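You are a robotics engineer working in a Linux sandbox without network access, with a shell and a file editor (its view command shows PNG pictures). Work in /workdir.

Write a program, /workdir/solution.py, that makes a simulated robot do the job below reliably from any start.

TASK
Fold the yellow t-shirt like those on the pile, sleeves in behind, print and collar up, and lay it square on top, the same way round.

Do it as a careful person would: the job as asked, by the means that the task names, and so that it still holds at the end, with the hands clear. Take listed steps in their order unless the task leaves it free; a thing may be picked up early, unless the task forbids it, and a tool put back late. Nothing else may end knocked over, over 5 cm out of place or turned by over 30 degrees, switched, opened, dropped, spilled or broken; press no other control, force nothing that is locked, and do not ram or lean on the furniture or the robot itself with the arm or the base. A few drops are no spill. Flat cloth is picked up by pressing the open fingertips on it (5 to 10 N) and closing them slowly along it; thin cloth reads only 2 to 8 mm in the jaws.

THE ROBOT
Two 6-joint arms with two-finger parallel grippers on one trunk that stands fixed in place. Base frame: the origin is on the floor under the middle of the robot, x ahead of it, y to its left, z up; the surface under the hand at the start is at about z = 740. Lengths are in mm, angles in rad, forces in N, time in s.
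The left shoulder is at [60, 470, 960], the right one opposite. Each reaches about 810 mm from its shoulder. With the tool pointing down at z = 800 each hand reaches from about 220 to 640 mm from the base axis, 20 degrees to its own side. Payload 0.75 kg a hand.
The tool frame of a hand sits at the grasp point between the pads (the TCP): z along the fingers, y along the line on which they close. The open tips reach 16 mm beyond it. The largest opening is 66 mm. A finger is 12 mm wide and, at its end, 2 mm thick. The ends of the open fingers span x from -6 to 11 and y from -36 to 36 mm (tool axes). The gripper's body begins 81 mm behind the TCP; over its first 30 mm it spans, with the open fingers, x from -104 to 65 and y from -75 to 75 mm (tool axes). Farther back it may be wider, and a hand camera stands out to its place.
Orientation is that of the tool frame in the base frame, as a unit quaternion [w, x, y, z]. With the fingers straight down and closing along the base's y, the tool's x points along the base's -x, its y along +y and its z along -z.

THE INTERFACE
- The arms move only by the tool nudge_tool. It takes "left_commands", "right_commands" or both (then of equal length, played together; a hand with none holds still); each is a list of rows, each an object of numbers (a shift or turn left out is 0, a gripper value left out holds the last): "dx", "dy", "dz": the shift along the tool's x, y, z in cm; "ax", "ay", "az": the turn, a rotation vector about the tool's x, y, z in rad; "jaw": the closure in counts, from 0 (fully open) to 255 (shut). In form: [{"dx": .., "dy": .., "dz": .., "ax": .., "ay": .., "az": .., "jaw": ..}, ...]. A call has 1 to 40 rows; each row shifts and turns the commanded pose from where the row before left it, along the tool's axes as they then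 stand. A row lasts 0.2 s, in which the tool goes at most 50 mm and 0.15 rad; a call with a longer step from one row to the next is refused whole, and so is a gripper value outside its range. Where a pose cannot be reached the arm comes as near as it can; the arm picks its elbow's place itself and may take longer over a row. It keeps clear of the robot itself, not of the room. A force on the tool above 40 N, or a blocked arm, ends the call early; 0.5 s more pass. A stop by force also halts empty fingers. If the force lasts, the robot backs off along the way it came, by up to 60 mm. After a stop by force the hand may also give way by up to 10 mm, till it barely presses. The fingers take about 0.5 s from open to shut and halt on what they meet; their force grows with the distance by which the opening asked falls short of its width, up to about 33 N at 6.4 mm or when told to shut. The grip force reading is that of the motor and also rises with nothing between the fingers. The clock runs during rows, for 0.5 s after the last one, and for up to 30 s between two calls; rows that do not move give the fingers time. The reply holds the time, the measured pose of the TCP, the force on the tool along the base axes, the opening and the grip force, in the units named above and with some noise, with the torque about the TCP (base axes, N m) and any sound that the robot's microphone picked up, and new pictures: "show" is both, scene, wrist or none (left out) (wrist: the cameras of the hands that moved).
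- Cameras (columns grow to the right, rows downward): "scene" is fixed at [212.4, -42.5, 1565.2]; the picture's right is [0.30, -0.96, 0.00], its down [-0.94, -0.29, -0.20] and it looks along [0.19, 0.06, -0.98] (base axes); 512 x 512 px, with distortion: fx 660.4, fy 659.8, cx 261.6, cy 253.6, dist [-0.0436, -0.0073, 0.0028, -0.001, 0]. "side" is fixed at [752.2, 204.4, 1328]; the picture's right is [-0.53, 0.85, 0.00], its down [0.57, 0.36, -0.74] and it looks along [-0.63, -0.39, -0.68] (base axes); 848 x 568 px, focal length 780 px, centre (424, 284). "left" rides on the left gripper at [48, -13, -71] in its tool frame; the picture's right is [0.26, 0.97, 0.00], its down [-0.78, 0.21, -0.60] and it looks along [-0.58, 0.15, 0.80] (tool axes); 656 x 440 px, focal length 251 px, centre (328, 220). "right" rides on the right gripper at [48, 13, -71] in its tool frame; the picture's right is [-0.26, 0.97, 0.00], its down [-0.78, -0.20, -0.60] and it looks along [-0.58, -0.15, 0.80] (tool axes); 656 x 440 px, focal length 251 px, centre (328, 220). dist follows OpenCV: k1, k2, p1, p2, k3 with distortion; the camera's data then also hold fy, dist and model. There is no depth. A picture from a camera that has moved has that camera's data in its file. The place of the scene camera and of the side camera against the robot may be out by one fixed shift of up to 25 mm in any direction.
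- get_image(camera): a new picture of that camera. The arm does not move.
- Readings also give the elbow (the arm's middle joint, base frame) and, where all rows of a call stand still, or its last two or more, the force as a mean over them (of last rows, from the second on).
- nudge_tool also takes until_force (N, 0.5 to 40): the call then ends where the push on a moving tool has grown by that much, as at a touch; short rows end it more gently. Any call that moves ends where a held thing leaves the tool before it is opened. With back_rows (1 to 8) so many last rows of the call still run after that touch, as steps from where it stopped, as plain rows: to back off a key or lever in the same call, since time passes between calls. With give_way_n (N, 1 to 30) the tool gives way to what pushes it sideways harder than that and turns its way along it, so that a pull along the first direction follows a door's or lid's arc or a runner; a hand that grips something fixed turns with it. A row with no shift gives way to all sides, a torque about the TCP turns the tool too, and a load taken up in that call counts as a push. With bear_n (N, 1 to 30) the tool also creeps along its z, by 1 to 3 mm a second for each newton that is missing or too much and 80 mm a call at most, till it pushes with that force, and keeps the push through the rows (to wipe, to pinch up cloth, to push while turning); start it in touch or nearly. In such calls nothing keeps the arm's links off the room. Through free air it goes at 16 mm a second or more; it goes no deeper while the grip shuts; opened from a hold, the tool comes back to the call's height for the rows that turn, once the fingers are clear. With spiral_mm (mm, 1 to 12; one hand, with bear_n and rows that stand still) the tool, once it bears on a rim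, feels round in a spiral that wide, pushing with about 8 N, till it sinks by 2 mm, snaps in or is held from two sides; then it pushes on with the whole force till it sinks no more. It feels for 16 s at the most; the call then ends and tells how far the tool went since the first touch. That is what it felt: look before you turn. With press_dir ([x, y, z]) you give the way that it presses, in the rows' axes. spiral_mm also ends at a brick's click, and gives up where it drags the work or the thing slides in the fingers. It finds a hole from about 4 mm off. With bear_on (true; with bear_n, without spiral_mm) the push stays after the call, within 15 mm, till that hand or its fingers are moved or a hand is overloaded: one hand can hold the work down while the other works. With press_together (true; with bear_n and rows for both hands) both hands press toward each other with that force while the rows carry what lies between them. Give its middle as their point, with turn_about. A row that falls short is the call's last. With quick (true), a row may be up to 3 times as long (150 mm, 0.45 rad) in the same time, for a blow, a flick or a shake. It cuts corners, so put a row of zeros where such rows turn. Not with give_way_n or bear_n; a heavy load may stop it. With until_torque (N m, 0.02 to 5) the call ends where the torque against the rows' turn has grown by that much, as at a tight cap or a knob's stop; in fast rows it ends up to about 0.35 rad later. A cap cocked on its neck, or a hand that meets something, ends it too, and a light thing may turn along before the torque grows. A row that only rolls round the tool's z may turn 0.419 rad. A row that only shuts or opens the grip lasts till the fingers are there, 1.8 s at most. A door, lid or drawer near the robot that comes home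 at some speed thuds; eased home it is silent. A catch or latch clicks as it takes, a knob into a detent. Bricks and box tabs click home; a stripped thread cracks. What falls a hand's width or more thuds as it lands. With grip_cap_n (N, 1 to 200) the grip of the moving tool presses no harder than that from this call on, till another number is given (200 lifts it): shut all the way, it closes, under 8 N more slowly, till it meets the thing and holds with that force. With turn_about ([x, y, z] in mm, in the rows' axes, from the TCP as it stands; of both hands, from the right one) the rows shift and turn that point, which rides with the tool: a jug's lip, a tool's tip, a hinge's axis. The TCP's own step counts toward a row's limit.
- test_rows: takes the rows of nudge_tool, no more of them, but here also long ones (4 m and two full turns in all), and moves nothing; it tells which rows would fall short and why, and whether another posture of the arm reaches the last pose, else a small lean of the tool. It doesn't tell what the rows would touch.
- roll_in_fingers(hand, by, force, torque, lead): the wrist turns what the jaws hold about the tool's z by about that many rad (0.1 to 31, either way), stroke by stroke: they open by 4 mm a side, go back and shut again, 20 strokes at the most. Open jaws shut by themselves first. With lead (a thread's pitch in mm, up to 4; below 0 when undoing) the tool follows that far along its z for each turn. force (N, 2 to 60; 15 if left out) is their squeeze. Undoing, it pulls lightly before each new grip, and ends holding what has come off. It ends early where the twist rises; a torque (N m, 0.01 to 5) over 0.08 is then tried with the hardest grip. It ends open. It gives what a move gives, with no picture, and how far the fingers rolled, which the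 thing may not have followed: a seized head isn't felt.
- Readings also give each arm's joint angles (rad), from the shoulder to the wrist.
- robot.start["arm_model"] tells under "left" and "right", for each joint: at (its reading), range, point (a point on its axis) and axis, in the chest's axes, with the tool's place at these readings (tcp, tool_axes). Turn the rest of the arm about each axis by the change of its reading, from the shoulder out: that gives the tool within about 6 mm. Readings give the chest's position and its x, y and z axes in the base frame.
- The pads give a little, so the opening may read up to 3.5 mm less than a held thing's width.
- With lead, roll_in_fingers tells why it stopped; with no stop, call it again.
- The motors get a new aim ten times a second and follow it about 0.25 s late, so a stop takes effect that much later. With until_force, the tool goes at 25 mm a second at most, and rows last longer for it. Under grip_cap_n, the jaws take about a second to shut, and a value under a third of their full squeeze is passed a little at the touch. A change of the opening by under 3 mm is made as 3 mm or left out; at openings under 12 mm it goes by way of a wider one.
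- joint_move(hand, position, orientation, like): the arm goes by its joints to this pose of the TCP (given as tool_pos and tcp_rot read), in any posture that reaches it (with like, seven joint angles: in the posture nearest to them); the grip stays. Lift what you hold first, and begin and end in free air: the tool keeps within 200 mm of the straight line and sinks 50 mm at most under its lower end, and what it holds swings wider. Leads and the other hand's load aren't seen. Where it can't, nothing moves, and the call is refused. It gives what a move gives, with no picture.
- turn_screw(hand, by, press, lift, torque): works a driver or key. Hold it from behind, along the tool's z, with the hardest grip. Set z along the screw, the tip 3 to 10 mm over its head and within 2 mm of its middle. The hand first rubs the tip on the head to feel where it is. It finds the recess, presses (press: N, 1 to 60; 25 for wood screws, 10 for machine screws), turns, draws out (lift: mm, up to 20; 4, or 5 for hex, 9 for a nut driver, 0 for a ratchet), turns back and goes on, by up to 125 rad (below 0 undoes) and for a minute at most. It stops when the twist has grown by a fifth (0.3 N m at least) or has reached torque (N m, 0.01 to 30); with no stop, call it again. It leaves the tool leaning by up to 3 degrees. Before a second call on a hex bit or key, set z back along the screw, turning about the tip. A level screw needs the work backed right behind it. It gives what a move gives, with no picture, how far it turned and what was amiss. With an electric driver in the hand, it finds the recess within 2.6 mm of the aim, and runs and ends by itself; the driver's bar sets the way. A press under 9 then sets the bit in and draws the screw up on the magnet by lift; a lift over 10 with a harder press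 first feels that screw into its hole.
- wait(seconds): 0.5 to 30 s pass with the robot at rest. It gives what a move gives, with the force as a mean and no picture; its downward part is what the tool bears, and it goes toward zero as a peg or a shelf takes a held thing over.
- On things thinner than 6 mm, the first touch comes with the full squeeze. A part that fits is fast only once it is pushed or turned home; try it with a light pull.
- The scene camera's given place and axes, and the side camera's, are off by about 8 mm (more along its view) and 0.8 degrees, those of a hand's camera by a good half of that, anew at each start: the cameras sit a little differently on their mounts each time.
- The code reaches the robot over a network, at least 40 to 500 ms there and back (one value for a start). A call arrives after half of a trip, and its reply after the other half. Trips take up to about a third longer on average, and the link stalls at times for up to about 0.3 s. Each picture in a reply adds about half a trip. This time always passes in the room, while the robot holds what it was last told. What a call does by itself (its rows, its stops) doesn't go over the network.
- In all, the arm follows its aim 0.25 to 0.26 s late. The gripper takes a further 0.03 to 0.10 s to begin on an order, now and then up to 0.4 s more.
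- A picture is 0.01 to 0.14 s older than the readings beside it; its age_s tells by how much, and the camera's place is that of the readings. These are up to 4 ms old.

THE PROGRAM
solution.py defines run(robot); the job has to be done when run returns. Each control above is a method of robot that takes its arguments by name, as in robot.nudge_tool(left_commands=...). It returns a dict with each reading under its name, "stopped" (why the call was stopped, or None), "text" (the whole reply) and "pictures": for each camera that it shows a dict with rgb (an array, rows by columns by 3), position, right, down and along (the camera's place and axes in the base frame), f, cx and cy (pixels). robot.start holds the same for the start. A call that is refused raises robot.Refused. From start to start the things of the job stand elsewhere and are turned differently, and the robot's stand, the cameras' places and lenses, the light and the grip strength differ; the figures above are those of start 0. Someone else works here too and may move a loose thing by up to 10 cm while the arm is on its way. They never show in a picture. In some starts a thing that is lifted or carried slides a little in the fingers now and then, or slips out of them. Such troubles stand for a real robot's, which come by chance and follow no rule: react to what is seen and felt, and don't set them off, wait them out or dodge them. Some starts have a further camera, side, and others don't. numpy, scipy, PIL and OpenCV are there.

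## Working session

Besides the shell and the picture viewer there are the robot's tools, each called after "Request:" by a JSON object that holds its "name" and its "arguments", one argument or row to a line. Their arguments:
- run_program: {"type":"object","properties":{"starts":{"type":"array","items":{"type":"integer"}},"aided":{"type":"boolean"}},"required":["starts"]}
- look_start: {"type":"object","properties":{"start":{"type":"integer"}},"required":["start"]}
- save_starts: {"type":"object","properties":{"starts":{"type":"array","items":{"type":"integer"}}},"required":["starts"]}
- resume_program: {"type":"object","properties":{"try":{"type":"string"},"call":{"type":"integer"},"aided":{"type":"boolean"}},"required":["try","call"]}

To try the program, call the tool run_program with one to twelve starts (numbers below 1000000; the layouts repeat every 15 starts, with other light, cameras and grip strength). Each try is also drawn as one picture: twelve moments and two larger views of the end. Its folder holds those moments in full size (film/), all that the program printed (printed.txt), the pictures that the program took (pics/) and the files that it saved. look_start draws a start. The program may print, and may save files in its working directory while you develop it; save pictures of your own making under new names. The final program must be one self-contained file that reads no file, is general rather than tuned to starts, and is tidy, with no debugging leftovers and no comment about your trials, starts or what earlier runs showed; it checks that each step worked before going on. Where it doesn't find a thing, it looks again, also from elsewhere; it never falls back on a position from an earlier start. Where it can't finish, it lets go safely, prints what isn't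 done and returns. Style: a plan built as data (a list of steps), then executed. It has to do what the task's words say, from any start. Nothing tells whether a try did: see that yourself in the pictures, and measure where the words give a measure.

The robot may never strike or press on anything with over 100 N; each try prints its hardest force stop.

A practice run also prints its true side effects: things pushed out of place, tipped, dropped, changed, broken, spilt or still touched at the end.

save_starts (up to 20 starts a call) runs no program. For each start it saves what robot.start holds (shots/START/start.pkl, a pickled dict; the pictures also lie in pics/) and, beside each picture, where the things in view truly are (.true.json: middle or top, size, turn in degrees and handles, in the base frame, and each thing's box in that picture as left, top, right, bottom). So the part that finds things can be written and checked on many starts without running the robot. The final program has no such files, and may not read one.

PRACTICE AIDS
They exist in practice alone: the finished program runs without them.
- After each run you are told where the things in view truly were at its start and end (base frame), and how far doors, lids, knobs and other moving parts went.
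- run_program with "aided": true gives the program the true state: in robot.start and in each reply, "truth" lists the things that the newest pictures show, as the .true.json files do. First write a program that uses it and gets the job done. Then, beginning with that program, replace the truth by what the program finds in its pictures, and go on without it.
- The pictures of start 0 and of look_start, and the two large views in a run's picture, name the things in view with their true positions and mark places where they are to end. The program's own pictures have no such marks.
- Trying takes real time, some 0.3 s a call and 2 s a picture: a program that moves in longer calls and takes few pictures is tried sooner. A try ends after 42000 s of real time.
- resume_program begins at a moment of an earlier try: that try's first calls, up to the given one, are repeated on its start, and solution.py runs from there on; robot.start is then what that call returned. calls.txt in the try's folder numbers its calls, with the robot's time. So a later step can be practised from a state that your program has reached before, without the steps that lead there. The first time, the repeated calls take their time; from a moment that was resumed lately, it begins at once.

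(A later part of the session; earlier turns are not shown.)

```bash
cd /workdir; cat src/d_job.py
```

```text
# ---------------------------------------------------------------- folding

FOLD_LINE = 92.0  # the sides are folded in this far from the shirt's middle line
NEAR, FAR = 1, -1  # the shirt's sides, while it lies with its collar to the robot's left
ONE_SIDE_IN = np.minimum(SHIRT, (np.inf, FOLD_LINE + 6))
# What each hand folds of a side: from and to which u, and up to which v it counts as folded in.
PARTS = {"left": (250, 400, FOLD_LINE + 40), "right": (15, 45, FOLD_LINE + 25)}
# How each hand folds its part: how far short of the mirrored place it ends, how high, and its twist.
Swing = namedtuple("Swing", "short rise twist")
SWINGS = {NEAR: {"left": Swing(63, 6, -65), "right": Swing(13, 6, 0)},
          FAR: {"left": Swing(51, 16, 65), "right": Swing(18, 6, 0)}}
AHEAD = 18.0  # smoothing draws the shirt back by about this much, so it is laid down ahead of its place
NEAT = 25.0  # by so much the folded shirt's size and edges may differ from the pile's


def arc(start, across, span, rise, twist):
    """The path of an edge that is folded over by span in the direction across."""
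    path = []
    for share in np.arange(1, 19) / 18:
        cos, sin = np.cos(np.pi * share), np.sin(np.pi * share)
        height = 0.425 * span * (0.6 * sin + 0.4 * (1 - abs(cos))) + share * rise
        tilt = -share * (start[4:] + 30 * unit(across + twist / 2))
        path.append(start + pose(unit(across) * span * (1 - cos) / 2, height, twist * (1 - cos) / 2, tilt))
    return path + path[-1:]


def hem_course(end):
    """How the hem goes to the collar, as (distance along the strip, height). It first draws the
    strip nearer, so that the collar is within reach."""
    back = [(0, 20), (0, 45), (-5, 70), (-20, 95), (-40, 118), (-55, 132), (-67, 140)]
    over = [(-45, 150), (-15, 157), (15, 162), (45, 165)]
    down = [(70 + (end - 70) * np.sin(angle), 22 + 143 * np.cos(angle) * (0.75 + 0.25 * np.cos(angle)))
            for angle in np.linspace(0, np.pi / 2, 11)]
    return back + over + down + down[-1:]


def lifting_course(height):
    """How the folded shirt is peeled off the table by its fold: (along it, across, height, turn, dip)."""
    return [(0, 0, 10, 0, 10), (3, 0, 30, 0, 8), (10, -3, 60, 3, 5), (18, -10, 100, 10, 0),
            (22, -25, 140, 22, 0), (22, -55, 180, 35, 0), (20, -100, 225, 48, 0), (15, -170, height, 65, 0)]


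def laying_course(hanging, room):
    """How a hanging shirt is laid on the pile, as (distance short of its place, height). Its end
    is drawn in over the pile's edge; a last push from beyond its place spreads the collar."""
    beyond = min(30, room)
    slope = np.linspace((hanging + 19, hanging - 22), (10 - beyond, 20), 13)
    return [(hanging + 25, hanging + 25), (hanging + 25, hanging + 5), *slope, (5 - beyond, 17),
            *np.linspace((-beyond, 15), (0, 14), 4), (0, 14)]


class Job:
    """What is known of the shirt and the pile, and what the plan's steps do with them."""

    def __init__(self, robot):
        self.body = Body(robot)
        self.frame = None     # where the shirt lies
        self.outline = SHIRT  # its shape
        self.box = None       # its measures, once both sides are in
        self.map = None       # how it looks, as long as nothing has touched it
        self.pile = None
        self.laid = None      # the pile with the shirt on it

    # ---- looking

    def middle(self):
        return self.frame.world(middle_of(self.outline))

    def mapped(self, views):
        found = Map(views, self.middle(), 410)
        if self.pile:
            found.known &= found.xy[..., 1] > self.pile.box.middle()[1] + 145
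            found.cloth &= found.known
        return found

    def search(self, outline):
        return self.map.search(outline, self.frame.yaw + np.arange(-32, 33, 4))

    def seen_flat(self, outline):
        """Take the shirt's place from the map, if it shows the shirt's unfolded part."""
        unfolded = outline[:, 1].max() - 65
        frame, agreeing = self.map.fit(SHIRT, self.search(outline), MIDDLE, lambda uv: uv[:, 1] < unfolded)
        if agreeing > 0.6:
            self.frame = frame
        return agreeing > 0.6

    def seen_folded(self, size):
        """Take the shirt's place and shape from the map, if it shows it folded to about this size."""
        box = self.map.box(size, self.search(size.polygon()))
        if not box or abs(box.length - size.length) > 35 or abs(box.width - size.width) > 35:
            return False
        self.frame, self.outline, self.box = box.frame, box.polygon(), box
        return True

    def seen_as_it_was(self):
        return self.seen_folded(self.box) if self.box else self.seen_flat(self.outline)

    def observe(self, *shapes):
        """Which of the tests for a shape is the first to find the shirt. Looks from more places if need be."""
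        views = []
        for places in (LOOK, LOOK_ROUND):
            if self.map is None or views:
                views += self.body.look(self.middle(), places)
                self.map = self.mapped(views)
            for number, seen in enumerate(shapes):
                if seen():
                    return number
        raise Trouble("the shirt is not to be seen lying in a shape that can be worked on")

    def lying_out(self, frame, side):
        """The outermost point of each hand's part of a side, where that is not folded in."""
        u, v = (frame.local(self.map.edge()) * (1, side)).T
        points = {}
        for hand, (low, high, limit) in PARTS.items():
            out = np.flatnonzero((u > low) & (u < high) & (v > limit) & (v < 320))
            if len(out) > 8:
                k = out[v[out].argmax()]
                points[hand] = frame.world((u[k], side * v[k]))
        return points

    def approach(self, goals, **options):
        """Go above the cloth and make sure that it has not been moved meanwhile. Gives the views."""
        self.body.travel(goals, **options)
        views = {name: self.body.view(name) for name in [*goals, "scene"]}
        before, self.map = self.map, None
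        if before and before.differs(views.values()):
            if before.differs(self.body.look(self.middle())):
                raise Trouble("the shirt has been moved")
            self.body.travel(goals, **options)
        return views

    def survey_pile(self, places):
        """The pile, looked for at one place after the other, or None."""
        for place in places:
            views = self.body.look(np.array(place), LOOK_AHEAD, ["right"])
            patch = Map(views, place, 300, TABLE + 60).print_patch()
            pile = patch and pile_in(views + self.body.look(patch.middle, LOOK_HIGH, ["right"]), patch.middle)
            if pile:
                return pile
        return None

    # ---- handling

    def aimed(self, grip, view, top, at_corner):
        """The grip, put right by how the cloth's edge lies in a close view. Away from a corner the
        view tells nothing about the place along the edge."""
        spot, inward = self.frame.local(grip.edge), unit(grip.inward)
        close, agreeing = Map([view], grip.edge, 170, top, step=1.0).fit(
            self.outline, self.frame, spot, lambda uv: np.linalg.norm(uv - spot, axis=1) < (100 if at_corner else 60))
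        if agreeing < 0.75:
            return grip
        if at_corner:
            return grip._replace(edge=close.world(spot), inward=grip.inward + close.yaw - self.frame.yaw)
        return grip._replace(edge=grip.edge + inward * ((close.world(spot) - grip.edge) @ inward))

    def grab(self, grips, top, at_corner=True):
        """Pinch the cloth at the grips; a hand that misses it tries again farther in."""
        body = self.body
        for _ in range(3):
            views = self.approach({hand: body.grip_pose(hand, grip, 815) for hand, grip in grips.items()}, clear=815)
            body.pinch({hand: self.aimed(grip, views[hand], top, at_corner) for hand, grip in grips.items()}, top)
            grips = {hand: grip._replace(outside=grip.outside - 4)
                     for hand, grip in grips.items() if not body.holds(hand)}
            if not grips:
                return
            body.hold(grips, [30])
            body.shift(grips, z=50)
        raise Trouble("the fingers do not get hold of the cloth")

    # ---- the steps, each followed by its check

    def find_shirt(self):
        """Find the flat shirt, and learn from its outline where the hands and cameras truly are."""
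        body = self.body
        for place in [(440, 40), (480, 200), (480, -120)]:
            views = body.look(np.array(place))
            frame = Map(views, place, 460, step=4).search(SHIRT, range(-180, 180, 4))
            views += body.look(frame.world(MIDDLE), LOOK_ROUND)
            frame, agreeing = calibrate(views, body.arms, body.mounts, frame)
            if agreeing > 0.85:
                self.frame = frame
                return

    def shirt_is_found(self):
        return self.frame is not None

    def make_room(self):
        self.body.travel({"left": REST["left"]})

    def pile_is_found(self):
        known = [self.pile.patch.middle] if self.pile else []
        found = self.survey_pile(known + [(400, -400), (420, -600), (560, -300)])
        self.pile = found or self.pile
        return found is not None

    def goal_of(self, place):
        """The frame that a place stands for, kept clear of the pile."""
        (x, y), yaw = place.middle, place.yaw
        half_span = np.abs(Frame.placing(middle_of(self.outline), (0, 0), yaw).world(self.outline)[:, 1]).max()
        return Frame.placing(middle_of(self.outline), (x, max(y, self.pile.box.middle()[1] + half_span + 187)), yaw)

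    def slide_to(self, place):
        """Press on the shirt with both hands and slide it to the place, unless it is there."""
        if self.is_at(place):
            return
        frame, goal, pivot = self.frame, self.goal_of(place), np.array(place.pivot)
        spots = {hand: np.array(spot, float) for hand, spot in place.spots.items()}
        for spot in spots.values():
            towards = unit(heading(middle_of(self.outline) - spot))
            spot += towards * np.clip(BEAM_FACE + 30 - frame.world(spot)[0], 0, 100) * 1.2
        stations = [frame, goal]
        if self.outline is SHIRT and 30 < abs(wrap(goal.yaw - frame.yaw)) < 150:
            # Pulled along the line through the hands, before and after the turn, the cloth stays flat.
            line = unit(heading(spots["left"] - spots["right"]))
            legs = np.linalg.solve(np.c_[line @ frame.axes, line @ goal.axes], goal.world(pivot) - frame.world(pivot))
            turning = goal.world(pivot - np.clip(legs[1], -60, 0) * line)
            stations[1:1] = [Frame.placing(pivot, turning, frame.yaw), Frame.placing(pivot, turning, goal.yaw)]
        paths = self.body.sliding_paths(stations, pivot, spots, place.top)
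        self.approach({hand: shifted(path[0], z=45) for hand, path in paths.items()})
        self.body.slide(paths)
        self.frame = goal

    def is_at(self, place):
        self.observe(self.seen_as_it_was)
        goal = self.goal_of(place)
        off = np.linalg.norm(goal.world(middle_of(self.outline)) - self.middle())
        return off < 30 and abs(wrap(goal.yaw - self.frame.yaw)) < 8

    def fold_side(self, side):
        """The left hand takes the cuff and the right hand the hem's corner, and both fold them in."""
        frame, mirror, across = self.frame, np.array([1, side]), self.frame.yaw - 90 * side
        usual = {"left": Grip(frame.world((0.2 * CUFF_LOW + 0.8 * CUFF_HIGH) * mirror),
                              frame.yaw + side * (heading(CUFF_HIGH - CUFF_LOW) - 90), 10, 28, 5, -90),
                 "right": Grip(frame.world((HEM_CORNER + (19, 0)) * mirror), across, 9, 28, 5, 90)}
        edge, grips, swings = self.map.edge(), {}, {}
        for hand, outermost in self.lying_out(frame, side).items():
            grips[hand], swings[hand] = usual[hand], SWINGS[side][hand]
            if np.linalg.norm(edge - usual[hand].edge, axis=1).min() > 25:
                grips[hand] = usual[hand]._replace(edge=outermost, inward=across)
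                swings[hand] = swings[hand]._replace(short=14, twist=0)
        if not grips:
            return
        self.grab(grips, CLOTH)
        paths = {}
        for hand, (short, rise, twist) in swings.items():
            span = 2 * (side * frame.local(grips[hand].edge)[1] - FOLD_LINE) - short
            paths[hand] = self.body.arms[hand].eased_path(arc(self.body.actual(hand), across, span, rise, twist))
        self.body.carry(paths, early=11)
        self.body.let_go({hand: np.zeros(2) for hand in paths})

    def side_is_in(self, side):
        if side == NEAR:
            self.observe(lambda: self.seen_flat(ONE_SIDE_IN))
            self.outline = SHIRT if self.lying_out(self.frame, side) else ONE_SIDE_IN
            return self.outline is ONE_SIDE_IN
        return self.observe(self.seen_as_strip, self.seen_as_it_was) == 0

    def seen_as_strip(self):
        frame = self.search(STRIP.polygon())
        return not self.lying_out(frame, FAR) and not self.lying_out(frame, NEAR) and self.seen_folded(STRIP)

    def fold_in_half(self):
        """Both hands take the hem and lay it on the collar."""
        body, strip = self.body, self.box
        u, v = strip.frame.local(self.map.edge()).T
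        shoulders = v[(np.abs(u - strip.length + 50) < 25) & (np.abs(v) < strip.width / 2 + 40)]
        collar = strip.frame.world((strip.length - 50, np.percentile(shoulders, [10, 90]).mean()))
        half = max((strip.width - strip.flare) / 2 - 20, 66)
        grips = {hand: Grip(strip.frame.world((0, side * half)), strip.frame.yaw, 10, 32, 8, -90 * side, lean=24)
                 for hand, side in SIDE.items()}
        self.grab(grips, CLOTH + 1.5)
        starts = {hand: body.actual(hand) for hand in HANDS}
        between = np.mean(list(starts.values()), 0)[:2]
        course, paths = Frame(between, heading(collar - between)), {}
        for hand, start in starts.items():
            taut = (SIDE[hand] * (half + 2) - course.local(start)[1]) * course.axes[1]
            path = [shifted(start, distance * unit(course.yaw), height)
                    + min(k / 3, 1) * pose(taut, 0, 0, -8 * unit(course.yaw))
                    for k, (distance, height) in enumerate(hem_course(strip.length - 195))]
            paths[hand] = body.arms[hand].eased_path(path)
        body.carry({hand: path[:7] for hand, path in paths.items()}, early=3, piece=7)
        body.carry({hand: path[7:] for hand, path in paths.items()})
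        body.let_go({hand: 16 * unit(course.yaw) for hand in HANDS})

    def is_in_half(self):
        return self.observe(lambda: self.seen_folded(PACKET), self.seen_as_it_was) == 0

    def pile_below(self, hover):
        """The pile, shifted if its print, seen past the hanging shirt, is not where it was."""
        box, top, patch = self.pile
        for offset in [(0, -35), (60, -35), (0, 40)]:
            self.body.carry({"right": [self.body.arms["right"].eased(shifted(hover, offset, 10))] * 2}, step=18)
            seen = Map([self.body.view("right")], patch.middle, 170, top).print_patch()
            if seen and seen.area > 0.75 * patch.area:
                shift = seen.middle - patch.middle
                if np.linalg.norm(shift) > 25:
                    return Pile(box._replace(frame=Frame(box.frame.origin + shift, box.frame.yaw)), top, seen)
                break
        return self.pile

    def lay_on_pile(self):
        """The right hand lifts the shirt by its fold, turns it round and lays it down print up."""
        body, arm = self.body, self.body.arms["right"]
        self.observe(self.seen_as_it_was)
        self.make_room()
        packet = self.box
        fold = Grip(packet.frame.world((0, -6)), packet.frame.yaw, 6, OPEN, 10, -90, scoop=24)
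        self.grab({"right": fold}, CLOTH + 6.5, at_corner=False)
        start = body.actual("right")
        bite, aside = packet.frame.local(start)
        hanging, held = packet.length - bite, Frame(start, packet.frame.yaw)
        yaw = start[3] + 180 + wrap(self.pile.box.frame.yaw - packet.frame.yaw)

        def eased(hand_pose):
            return arm.eased(hand_pose, (hand_pose[3] + 90, hand_pose[3] - 90))

        def laying_path():
            box, top, _ = self.pile
            place = (box.length - packet.length) / 2 + bite + AHEAD
            room = np.linalg.norm(box.frame.world((place, 0)) - arm.shoulder[:2]) - NEAREST
            return [eased(pose(box.frame.world((place + distance - min(room, 0), -aside)), top + 4 + height, yaw))
                    for distance, height in laying_course(hanging, max(room, 0))], max(room, 0)

        lift = [eased(pose(held.world((u, v)), start[2] + height, start[3] + turned, dip * unit(held.yaw + turned)))
                for u, v, height, turned, dip in lifting_course(self.pile.top + hanging + 29 - start[2])]
        body.carry({"right": lift[:4]}, step=18)
        body.carry({"right": lift[4:]}, step=20)
        hover = laying_path()[0][0]
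        body.carry({"right": [pose((430, min(hover[1], -260)), hover[2], (lift[-1][3] + yaw) / 2)]}, step=18)
        self.pile = self.pile_below(hover)
        path, room = laying_path()
        body.carry({"right": path[:1] * 2}, step=18)
        body.carry({"right": path[1:]}, piece=4, step=25)
        body.let_go({"right": -min(35, room) * unit(self.pile.box.frame.yaw)})

    def is_on_pile(self):
        """Whether the pile has grown by a shirt with its print up."""
        self.laid = self.survey_pile([self.pile.patch.middle])
        if self.laid and self.laid.top > self.pile.top + 9:
            return True
        self.observe(self.seen_as_it_was)
        return False

    def smooth(self):
        """Light strokes from the middle to the corners of the fold lay those flat."""
        box, top, _ = self.pile
        for side in (1, -1):
            self.body.stroke("right", box.frame.world((120, 5 * side)), box.frame.world((10, 85 * side)), top + 36, top + 30)

    def is_neat(self):
        """Whether the print shows whole and the edges lie on those of the pile."""
        old, new = self.pile, self.survey_pile([self.pile.patch.middle])
        if not new:
            return False
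        corners = old.box.frame.local(new.box.frame.world(new.box.polygon()))
        wanted = old.box.polygon()
        off = np.abs(np.r_[corners.min(0) - wanted.min(0), corners.max(0) - wanted.max(0)]).max()
        print(f"The shirt lies on the pile, print up, with no edge more than {off:.0f} mm off.")
        return True


# ---------------------------------------------------------------- the plan

# Where the shirt's middle is slid to and how it is turned there, the spots on it that the hands
# press on, the point that it turns about, and the height of its top.
Place = namedtuple("Place", "middle yaw spots pivot top")
SIDE_ON = Place((510, 100), 90, {"right": (30, -100), "left": (355, 155)}, (210, -45), CLOTH)
NEARER = Place((326, 150), 90, {"right": (50, 60), "left": (400, 55)}, MIDDLE, CLOTH + 3.5)
HEM_FIRST = Place((508, 9), 1, {"right": (40, -50), "left": (365, 65)}, MIDDLE, CLOTH + 5.5)

# Where a step's check fails, the plan is taken up again so many steps back.
Step = namedtuple("Step", "what act check args back", defaults=((), 0))
PLAN = [
    Step("find the shirt", Job.find_shirt, Job.shirt_is_found),
    Step("find the pile", Job.make_room, Job.pile_is_found),
    Step("turn the shirt side-on", Job.slide_to, Job.is_at, (SIDE_ON,)),
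    Step("fold the near side and sleeve in", Job.fold_side, Job.side_is_in, (NEAR,), back=1),
    Step("draw the shirt nearer", Job.slide_to, Job.is_at, (NEARER,)),
    Step("fold the far side and sleeve in", Job.fold_side, Job.side_is_in, (FAR,), back=1),
    Step("turn the hem to the robot", Job.slide_to, Job.is_at, (HEM_FIRST,)),
    Step("fold the hem up to the collar", Job.fold_in_half, Job.is_in_half, back=1),
    Step("look at the pile again", Job.make_room, Job.pile_is_found),
    Step("lay the shirt on the pile", Job.lay_on_pile, Job.is_on_pile, back=1),
    Step("smooth it out", Job.smooth, Job.is_neat),
]
GOES = 4  # how often a step's check may fail


def attempt(job, step):
    """One go at a step. Its check looks at what has come of it, even if it broke off."""
    try:
        step.act(job, *step.args)
    except Trouble as trouble:
        print(f"Broke off the step '{step.what}': {trouble}.")
        job.map = None
        job.body.free()
    return step.check(job, *step.args)


def run(robot):
    job, index, failures = Job(robot), 0, Counter()
    try:
        while index < len(PLAN):
            if attempt(job, PLAN[index]):
                index += 1
                continue
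            failures[index] += 1
            if failures[index] == GOES:
                raise Trouble(f"{GOES} goes did not do it")
            index -= PLAN[index].back
    except Trouble as trouble:
        print(f"Gave up: {trouble}. Not done: " + "; ".join(step.what for step in PLAN[index:]) + ".")
    try:
        job.body.free()
        job.body.travel(REST)
    except Trouble as trouble:
        print(f"The hands are not back at rest: {trouble}.")
```

```bash
cd /workdir; cat src/a_geometry.py src/b_vision.py
```

```text
"""Fold the t-shirt that lies print down on the table and lay it on the pile.

Lengths are in mm and angles in degrees, in the robot's base frame. A hand's pose is the
array [x, y, z, yaw, tx, ty]: the point between the fingertips, the turn about the vertical
(the jaws close across it), and the way and angle by which the fingers point off the vertical.
"""
from collections import Counter, namedtuple

import cv2
import numpy as np
from scipy.optimize import least_squares
from scipy.spatial.transform import Rotation

HANDS = ("left", "right")
SIDE = {"left": 1, "right": -1}
UP = np.array([0.0, 0.0, 1.0])

TABLE = 740.0
CLOTH = TABLE + 2.5                 # top of the flat shirt
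BEAM_FACE, BEAM_TOP = 175.0, 833.0  # the beam that carries the arms
TIP = 16.0                          # the fingertips beyond the TCP
WRIST = 216.0                       # the wrist's centre behind the fingertips
REACH = 575.0                       # the wrist's centre from the shoulder, at the most
NEAREST = 174.0                     # an upright hand from its shoulder's axis, at the least
OPEN = 66.0
HULL = np.array([(x, y, z) for x in (-104, 65) for y in (-75, 75) for z in (-97, -130)]
                + [(x, y, -55) for x in (-20, 20) for y in (-70, 70)], float)


class Trouble(Exception):
    """A step cannot be brought to its end."""


# ---------------------------------------------------------------- geometry

def unit(angle):
    return np.array([np.cos(np.radians(angle)), np.sin(np.radians(angle))])


def heading(vector):
    return np.degrees(np.arctan2(vector[1], vector[0]))


def wrap(angle, period=360):
    return (angle + period / 2) % period - period / 2


def turn(vector):
    """Rotation matrix of a rotation vector in degrees."""
    return Rotation.from_rotvec(np.radians(vector)).as_matrix()


def pose(xy, z, yaw, tilt=(0, 0)):
    return np.array([xy[0], xy[1], z, yaw, tilt[0], tilt[1]], float)


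def shifted(hand_pose, xy=(0, 0), z=0, tilt=(0, 0)):
    return hand_pose + pose(xy, z, 0, tilt)


def axes_of(hand_pose):
    _, _, _, yaw, tx, ty = hand_pose
    return turn([ty, -tx, 0]) @ turn([0, 0, yaw]) @ np.diag([-1.0, 1.0, -1.0])


def mirrored(half):
    """A whole outline from its left half, which ends on the middle line."""
    return np.array(half + [(u, -v) for u, v in half[-2::-1]], float)


def middle_of(polygon):
    return np.array([polygon[:, 0].max() / 2, 0])


def signed_distance(points, polygon):
    edges = np.roll(polygon, -1, 0) - polygon
    offsets = points[:, None] - polygon
    along = np.clip((offsets * edges).sum(-1) / (edges ** 2).sum(-1), 0, 1)
    gaps = ((offsets - along[..., None] * edges) ** 2).sum(-1)
    k, i = gaps.argmin(1), np.arange(len(points))
    side = edges[k, 0] * offsets[i, k, 1] - edges[k, 1] * offsets[i, k, 0]
    return np.sqrt(gaps[i, k]) * np.where(side < 0, -1, 1)


def softened(errors, scale):
    """Residuals that stop growing beyond scale, so that stray points count little."""
    return errors / np.sqrt(scale ** 2 + errors ** 2)


def fitted_line(x, y):
    """Slope and offset of the line through the points, the farthest fifth left out."""
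    line = np.polyfit(x, y, 1)
    for _ in range(3):
        gaps = np.abs(np.polyval(line, x) - y)
        kept = gaps <= np.percentile(gaps, 80)
        line = np.polyfit(x[kept], y[kept], 1)
    return line


class Frame:
    """Place and turn of a garment: u runs toward its collar, v to the left of that."""

    def __init__(self, origin, yaw):
        self.origin, self.yaw = np.array(origin[:2], float), float(yaw)
        self.axes = np.array([unit(yaw), unit(yaw + 90)])

    @staticmethod
    def placing(uv, xy, yaw):
        return Frame(np.asarray(xy) - Frame((0, 0), yaw).world(uv), yaw)

    def world(self, uv):
        return self.origin + np.asarray(uv, float) @ self.axes

    def local(self, xy):
        return (np.asarray(xy)[..., :2] - self.origin) @ self.axes.T

    def moved(self, pivot, change):
        return Frame.placing(pivot, self.world(pivot) + change[:2], self.yaw + change[2])


class Box(namedtuple("Box", "frame length width flare")):
    """A folded garment, from the middle of the end opposite its collar. It is wider by flare at
    the collar than at that end."""

    def polygon(self):
        near, far = (self.width - self.flare) / 2, (self.width + self.flare) / 2
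        return mirrored([(0, near), (self.length - 22, far), (self.length, 53), (self.length - 14, 0)])

    def middle(self):
        return self.frame.world((self.length / 2, 0))


# The flat t-shirt, from the middle of its hem.
HEM_CORNER, ARMPIT, CUFF_LOW, CUFF_HIGH = np.array([(0, 166.5), (264.5, 167), (249, 204), (342.5, 263.5)])
SHIRT = mirrored([HEM_CORNER, ARMPIT, CUFF_LOW, CUFF_HIGH, (378.5, 207.5), (406, 157.5),
                  (443.5, 67.5), (455.5, 53.5), (443, 28), (440, 0)])
MIDDLE = middle_of(SHIRT)
STRIP = Box(None, 448, 185, 0)   # about its size with the sides folded in
PACKET = Box(None, 222, 184, 0)  # and when it is all folded


# ---------------------------------------------------------------- arms

class Arm:
    """One arm's kinematics, with the offsets by which its joints differ from their readings."""

    JOINTS = [0, 1, 3, 4, 5, 6]

    def __init__(self, name, start):
        model, chest = start["arm_model"][name], np.array(start["chest position"])
        self.name = name
        self.points = np.array(model["point"])[self.JOINTS] + chest
        self.axes = np.array(model["axis"])[self.JOINTS]
        self.axes /= np.linalg.norm(self.axes, axis=1)[:, None]
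        self.zero = np.array(model["at"])[self.JOINTS]
        self.tcp = np.array(model["tcp"]) + chest
        self.tool = Rotation.from_matrix(np.array(model["tool_axes"]).T).as_matrix()
        self.shoulder = self.points[1]
        self.offsets = np.zeros(6)
        self.read(start)
        self.command = self.joints

    def read(self, reply):
        self.joints = np.array(reply[self.name + "_joint angles"])[self.JOINTS]
        self.opening = reply[self.name + "_opening"]
        self.push = reply[self.name + "_wrist_force"][2]

    def forward(self, joints):
        """The TCP, the tool's axes, and a point on each joint's axis with that axis."""
        rotation, shift, points, axes = np.eye(3), np.zeros(3), [], []
        steps = Rotation.from_rotvec(self.axes * (joints - self.zero)[:, None]).as_matrix()
        for point, axis, step in zip(self.points, self.axes, steps):
            points.append(rotation @ point + shift)
            axes.append(rotation @ axis)
            rotation = rotation @ step
            shift = points[-1] - rotation @ point
        return rotation @ self.tcp + shift, rotation @ self.tool, np.array(points), np.array(axes)

    def joints_for(self, hand_pose, near):
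        """The joint readings, close to near, at which the hand truly has this pose."""
        wanted = axes_of(hand_pose)
        target, joints = hand_pose[:3] - TIP * wanted[:, 2], near + self.offsets
        for _ in range(20):
            tcp, tool, points, axes = self.forward(joints)
            error = np.r_[target - tcp, 300 * Rotation.from_matrix(wanted @ tool.T).as_rotvec()]
            if np.abs(error).max() < 0.02:
                break
            jacobian = np.c_[np.cross(axes, tcp - points), 300 * axes].T
            joints = joints + np.linalg.solve(jacobian.T @ jacobian + 100 * np.eye(6), jacobian.T @ error)
        return joints - self.offsets

    def pose_at(self, joints):
        tcp, tool = self.forward(joints + self.offsets)[:2]
        tip, fingers = tcp + TIP * tool[:, 2], tool[:, 2]
        tilt = np.degrees(np.arccos(np.clip(-fingers[2], -1, 1))) * unit(heading(fingers))
        yaw = heading(turn([-tilt[1], tilt[0], 0]) @ -tool[:, 0])
        return pose(tip, tip[2], self.yaw_near(tip, yaw, 360), tilt)

    def actual(self):
        return self.pose_at(self.joints)

    def aim(self):
        return self.pose_at(self.command)

    def sink_aim(self, z):
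        """Note that the aim has crept along the fingers to this height."""
        aim = self.aim()
        fingers = axes_of(aim)[:, 2]
        aim[:3] += fingers * (z - aim[2]) / fingers[2]
        self.command = self.joints_for(aim, self.command)

    def outward(self, xy):
        return heading(xy[:2] - self.shoulder[:2])

    def yaw_near(self, xy, yaw, period=180):
        """The equivalent yaw that rolls the wrist least."""
        return self.outward(xy) + wrap(yaw - self.outward(xy), period)

    def shortfall(self, hand_pose):
        """By how much the pose is out of reach or too near the beam."""
        tool = axes_of(hand_pose)
        hull = hand_pose[:3] + HULL @ tool.T
        beam = np.minimum(BEAM_FACE + 18 - hull[:, 0], BEAM_TOP + 18 - hull[:, 2]).max()
        return max(np.linalg.norm(hand_pose[:3] - WRIST * tool[:, 2] - self.shoulder) - REACH, beam, 0)

    def eased(self, hand_pose, ways=None):
        """The pose, tilted as little as need be along one of the ways to be within reach and clear."""
        if not self.shortfall(hand_pose):
            return hand_pose
        options = [(angle, shifted(hand_pose, tilt=angle * unit(way)))
                   for angle in range(0, 47, 2) for way in ways or (self.outward(hand_pose), 180)]
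        return min(options, key=lambda option: 0.6 * option[0] + self.shortfall(option[1]))[1]

    def eased_path(self, path, ways=None):
        """The same for a path, with the added tilt spread over its rows."""
        added = [self.eased(hand_pose, ways) - hand_pose for hand_pose in path]
        around = [slice(max(k - 2, 0), k + 3) for k in range(len(path))]
        widened = [max(added[rows], key=np.linalg.norm) for rows in around]
        return [hand_pose + np.mean(widened[rows], 0) for hand_pose, rows in zip(path, around)]

    def balls(self):
        """Spheres (centre, radius) that cover the arm as it stands."""
        tcp, tool, points, _ = self.forward(self.joints + self.offsets)
        chain = [points[1], points[2], points[4], tcp - 110 * tool[:, 2]]
        links = [(a + (b - a) * t, 65) for a, b in zip(chain, chain[1:]) for t in np.linspace(0, 1, 6)]
        return links + [(tcp + tool @ (-20, 0, -105), 120), (tcp + tool @ (0, 0, -30), 65)]


# ---------------------------------------------------------------- seeing

# What the open fingers hide from the left hand's camera, in focal lengths from its centre.
FINGERS = [np.array([(-1.4, -0.40), (-0.22, -0.40), (-0.21, -0.12), (-0.72, 0.9), (-1.4, 0.9)]),
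           np.array([(0.23, -0.08), (0.29, -0.21), (0.45, -0.21), (1.4, 0.22), (1.4, 0.9), (0.40, 0.9)])]

Patch = namedtuple("Patch", "middle area")
Pile = namedtuple("Pile", "box top patch")  # the top shirt's outline, its height and its print


def cloth_masks(rgb):
    """Where a picture shows yellow cloth, and where it shows the purple print."""
    red, green, blue = cv2.split(cv2.GaussianBlur(rgb.astype(np.float32), (0, 0), 0.8))
    strength = np.minimum(red, 1.25 * green) - blue
    hue = (strength > np.maximum(0.3 * red, 30)) & (green > 0.58 * red) & (green < 1.2 * red)
    window = np.ones((7, 7), np.uint8)
    inside = cv2.erode(hue.astype(np.uint8), window) > 0
    yellow = inside | (hue & (strength > 0.5 * cv2.dilate(strength, window)))
    purple = (blue - green > np.maximum(0.3 * blue, 30)) & (red > green)
    return yellow.astype(np.uint8), purple.astype(np.uint8)


def borders(mask, unknown):
    """Points (column, row) on the outer borders of a mask, away from where it is unknown."""
    barred = cv2.dilate(unknown.astype(np.uint8), np.ones((7, 7), np.uint8),
                        borderType=cv2.BORDER_CONSTANT, borderValue=1)
    found = [np.zeros((0, 2))]
    for contour in cv2.findContours(mask.astype(np.uint8), cv2.RETR_EXTERNAL, cv2.CHAIN_APPROX_NONE)[0]:
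        ring = contour[:, 0]
        if len(ring) > 60:
            along = np.roll(ring, -3, 0) - np.roll(ring, 3, 0)
            out = np.c_[-along[:, 1], along[:, 0]] / (np.linalg.norm(along, axis=1)[:, None] + 1e-9)
            smooth = sum(np.roll(ring, k, 0) for k in range(-2, 3)) / 5 + 0.5 * out
            found.append(smooth[barred[ring[:, 1], ring[:, 0]] == 0])
    return np.vstack(found)


class View:
    """A picture, with its camera's place put right by the arm's offsets and the mount's."""

    def __init__(self, name, picture, arms, mount):
        self.name, self.mount, self.rgb = name, mount, picture["rgb"]
        self.arm = arms.get(name)
        self.joints = self.arm.joints if self.arm else None
        self.position = np.array(picture["position"], float)
        self.axes = np.array([picture["right"], picture["down"], picture["along"]], float).T
        self.focal = np.array([picture["f"], picture.get("fy", picture["f"])], float)
        self.centre = np.array([picture["cx"], picture["cy"]], float)
        self.lens = np.array(picture.get("dist", np.zeros(5)), float)
        self.yellow, self.purple = cloth_masks(self.rgb)
        self.hidden = np.zeros(self.yellow.shape, np.uint8)
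        if self.arm:
            for finger in FINGERS:
                corners = finger * (SIDE[name], 1) * self.focal + self.centre
                cv2.fillPoly(self.hidden, [corners.astype(np.int32)], 1)
        for other in arms.values():
            if other is not self.arm:
                self.hide(other.balls())

    def hide(self, balls):
        position, axes = self.placed()
        for centre, radius in balls:
            x, y, depth = (centre - position) @ axes
            if depth > radius and np.hypot(x, y) < 2 * depth:
                column, row = (np.array([x, y]) / depth * self.focal + self.centre).astype(int)
                size = self.focal[0] * radius * np.linalg.norm([x, y, depth]) / depth ** 2
                cv2.circle(self.hidden, (int(column), int(row)), int(size), 1, -1)

    def placed(self):
        position, axes = self.position, self.axes
        if self.arm:
            read_tcp, read_tool = self.arm.forward(self.joints)[:2]
            tcp, tool = self.arm.forward(self.joints + self.arm.offsets)[:2]
            position, axes = tcp + tool @ read_tool.T @ (position - read_tcp), tool @ read_tool.T @ axes
        return position + axes @ self.mount[:3], axes @ turn(self.mount[3:])

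    def pixels(self, points):
        position, axes = self.placed()
        local = (points - position) @ axes
        x, y = np.moveaxis(local[..., :2] / np.maximum(local[..., 2:], 1), -1, 0)
        k1, k2, p1, p2, k3 = self.lens
        square = np.minimum(x * x + y * y, 1)
        gain = 1 + square * (k1 + square * (k2 + square * k3))
        bent = np.stack([x * gain + 2 * p1 * x * y + p2 * (square + 2 * x * x),
                         y * gain + 2 * p2 * x * y + p1 * (square + 2 * y * y)], -1)
        return np.where(local[..., 2:] > 1, np.clip(bent * self.focal + self.centre, -9, 9999), -9)

    def rays(self, pixels):
        flat = ((pixels - self.centre) / self.focal).reshape(-1, 1, 2)
        return np.c_[cv2.undistortPoints(flat, np.eye(3), self.lens)[:, 0], np.ones(len(pixels))]

    def ground(self, rays, z):
        position, axes = self.placed()
        ways = rays @ axes.T
        return position[:2] + ways[:, :2] * ((z - position[2]) / np.minimum(ways[:, 2], -0.05))[:, None]

    def behind_beam(self, xy, z):
        position = self.placed()[0]
        share = (BEAM_TOP - z) / max(position[2] - z, 1)
        return xy[..., 0] + (position[0] - xy[..., 0]) * min(share, 1) < BEAM_FACE + 8


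class Map:
    """What several views show on a level plane around a place, steep views counting most."""

    def __init__(self, views, centre, radius, z=CLOTH, step=2.0, share=0.5, flattest=0.35):
        self.centre, self.radius, self.step = np.asarray(centre[:2]), radius, step
        self.corner = self.centre - radius
        ticks = np.arange(0, 2 * radius, step)
        self.xy = self.corner + np.stack(np.meshgrid(ticks, ticks), -1)
        points = np.dstack([self.xy, np.full(self.xy.shape[:2], z)])
        sums = np.zeros(self.xy.shape[:2] + (3,))
        for view in views:
            layers = np.dstack([view.yellow | view.purple, view.purple, 1 - view.hidden]).astype(np.float32)
            seen = cv2.remap(layers, view.pixels(points).astype(np.float32), None, cv2.INTER_LINEAR)
            sight = view.placed()[0] - points
            steep = sight[..., 2] / np.linalg.norm(sight, axis=-1)
            usable = (seen[..., 2] > 0.99) & (steep > flattest) & ~view.behind_beam(self.xy, z)
            sums += seen * (usable * steep ** 8)[..., None]
        self.known = sums[..., 2] > 0
        self.cloth = sums[..., 0] > share * sums[..., 2]
        self.purple = sums[..., 1] / np.maximum(sums[..., 2], 1e-9)

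    def edge(self):
        return self.corner + self.step * borders(self.cloth, ~self.known)

    def differs(self, views):
        """Whether newer views show cloth where the table was bare, or the other way round."""
        newer = Map(views, self.centre, self.radius, step=self.step, flattest=0.7)
        changed = (newer.cloth != self.cloth) & newer.known & self.known
        return cv2.erode(changed.astype(np.uint8), np.ones((int(30 / self.step),) * 2), borderValue=0).any()

    def search(self, polygon, yaws):
        """The frame in which the polygon, with bare table round it, matches best."""
        pivot = middle_of(polygon)
        votes = np.where(self.cloth, 1.0, -0.6).astype(np.float32) * self.known
        half = int(np.linalg.norm(polygon - pivot, axis=1).max() / self.step) + 10
        best = (-np.inf, None)
        for yaw in yaws:
            shape = np.zeros((2 * half + 1,) * 2, np.float32)
            corners = Frame.placing(pivot, (0, 0), yaw).world(polygon) / self.step + half
            cv2.fillPoly(shape, [np.round(corners).astype(np.int32)], 1)
            kernel = 2 * shape - cv2.dilate(shape, np.ones((2 * int(16 / self.step) + 1,) * 2))
            _, score, _, (column, row) = cv2.minMaxLoc(cv2.filter2D(votes, -1, kernel, borderType=cv2.BORDER_CONSTANT))
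            if score > best[0]:
                best = (score, Frame.placing(pivot, self.xy[row, column], yaw))
        return best[1]

    def fit(self, polygon, frame, pivot, where=None):
        """The frame near this one that lays the polygon on the cloth's edge, and how much of the
        edge then lies on it. where(uv) picks the part of the edge that counts."""
        points, change = self.edge(), np.zeros(3)
        for scale in (12, 5, 2):
            local = frame.moved(pivot, change).local(points)
            used = points[(np.abs(signed_distance(local, polygon)) < 40) & (where(local) if where else True)]
            if len(used) * self.step < 50:
                return frame, 0.0

            def gaps(x):
                return signed_distance(frame.moved(pivot, x).local(used), polygon)

            change = least_squares(lambda x: np.r_[softened(gaps(x), scale), x / (30, 30, 8)], change).x
        return frame.moved(pivot, change), np.mean(np.abs(gaps(change)) < 10)

    def box(self, size, frame):
        """The folded garment of about this size near the frame, or None if it is not seen."""
        points, length, width = self.edge(), size.length, size.width
        for slack in (45, 25):
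            u, v = frame.local(points).T
            along, across = (u > 15) & (u < length - 55), np.abs(v) < width / 2 - 15
            parts = [along & (np.abs(v - side * width / 2) < slack) for side in (1, -1)]
            parts += [across & (np.abs(u - end) < slack) for end in (0, length - 10)]
            if min(map(np.count_nonzero, parts)) * self.step < 40:
                return None
            left, right = (fitted_line(u[part], v[part]) for part in parts[:2])
            near, far = np.median(u[parts[2]]), np.percentile(u[parts[3]], 94)
            middle, spread = (left + right) / 2, left - right
            frame = Frame(frame.world((near, np.polyval(middle, near))), frame.yaw + np.degrees(middle[0]))
            length, width = far - near, np.polyval(spread, (near + far) / 2)
        return Box(frame, length, width, spread[0] * length)

    def print_patch(self):
        """The largest purple patch, or None."""
        count, _, stats, middles = cv2.connectedComponentsWithStats((self.purple > 0.5).astype(np.uint8))
        areas = stats[1:, cv2.CC_STAT_AREA] * self.step ** 2
        if count < 2 or areas.max() < 500:
            return None
        return Patch(self.corner + self.step * middles[1 + areas.argmax()], areas.max())


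def pile_in(views, near):
    """The pile whose print is near this place, or None. Its height is that at which the views
    agree about the print, and its collar lies at the end farther from the print."""
    def sharpness(z):
        purple = Map(views, near, 110, z).purple
        return (purple ** 2).sum() / (purple.sum() + 1)

    top = max(range(765, 865, 3), key=sharpness)
    patch = Map(views, near, 150, top).print_patch()
    if patch is None:
        return None
    found = Map(views, near, 230, top - 8, share=0.85)
    frame = found.search(PACKET.polygon(), range(0, 180, 3))
    if frame.local(patch.middle)[0] > PACKET.length / 2:
        frame = Frame(frame.world((PACKET.length, 0)), frame.yaw + 180)
    box = found.box(PACKET, Frame(frame.origin, wrap(frame.yaw)))
    return box and Pile(box, top, patch)


def calibrate(views, arms, mounts, frame):
    """Fit the joints' offsets, the cameras' mounts and the shirt's frame to its outline in all
    the views. Gives the frame and the share of the outline's points that agree."""
    rays = []
    for view in views:
        pixels = borders(view.yellow, view.hidden)
        rays.append(view.rays(pixels[::len(pixels) // 120 + 1]) if len(pixels) else np.zeros((0, 3)))
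    spread = np.r_[40, 40, 5, [1.2, 1.2, 1.2, 3, 2, 2] * 2,
                   np.ravel([[4.5] * 3 + [0.4] * 3 if name in arms else [14] * 3 + [0.7] * 3 for name in mounts])]

    def apply(x):
        for arm, offsets in zip(arms.values(), x[3:15].reshape(2, 6)):
            arm.offsets = np.radians(offsets)
        for mount, values in zip(mounts.values(), x[15:].reshape(-1, 6)):
            mount[:] = values
        return frame.moved(MIDDLE, x[:3])

    def gaps(x, chosen):
        shirt = apply(x)
        return signed_distance(shirt.local(np.vstack([v.ground(r, CLOTH) for v, r in zip(views, chosen)])), SHIRT)

    x = np.zeros(len(spread))
    for scale in (25, 10, 4, 2):
        shirt, chosen = apply(x), []
        for view, ray in zip(views, rays):
            xy = view.ground(ray, CLOTH)
            near = np.abs(signed_distance(shirt.local(xy), SHIRT)) < 20 + 2 * scale
            chosen.append(ray[near & ~view.behind_beam(xy, CLOTH)])
        x = least_squares(lambda x: np.r_[0.6 * softened(gaps(x, chosen), scale), x / spread], x,
                          x_scale=spread, ftol=1e-3, max_nfev=15).x
    agreeing = np.mean(np.abs(gaps(x, chosen)) < 4)
    return apply(x), agreeing
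```

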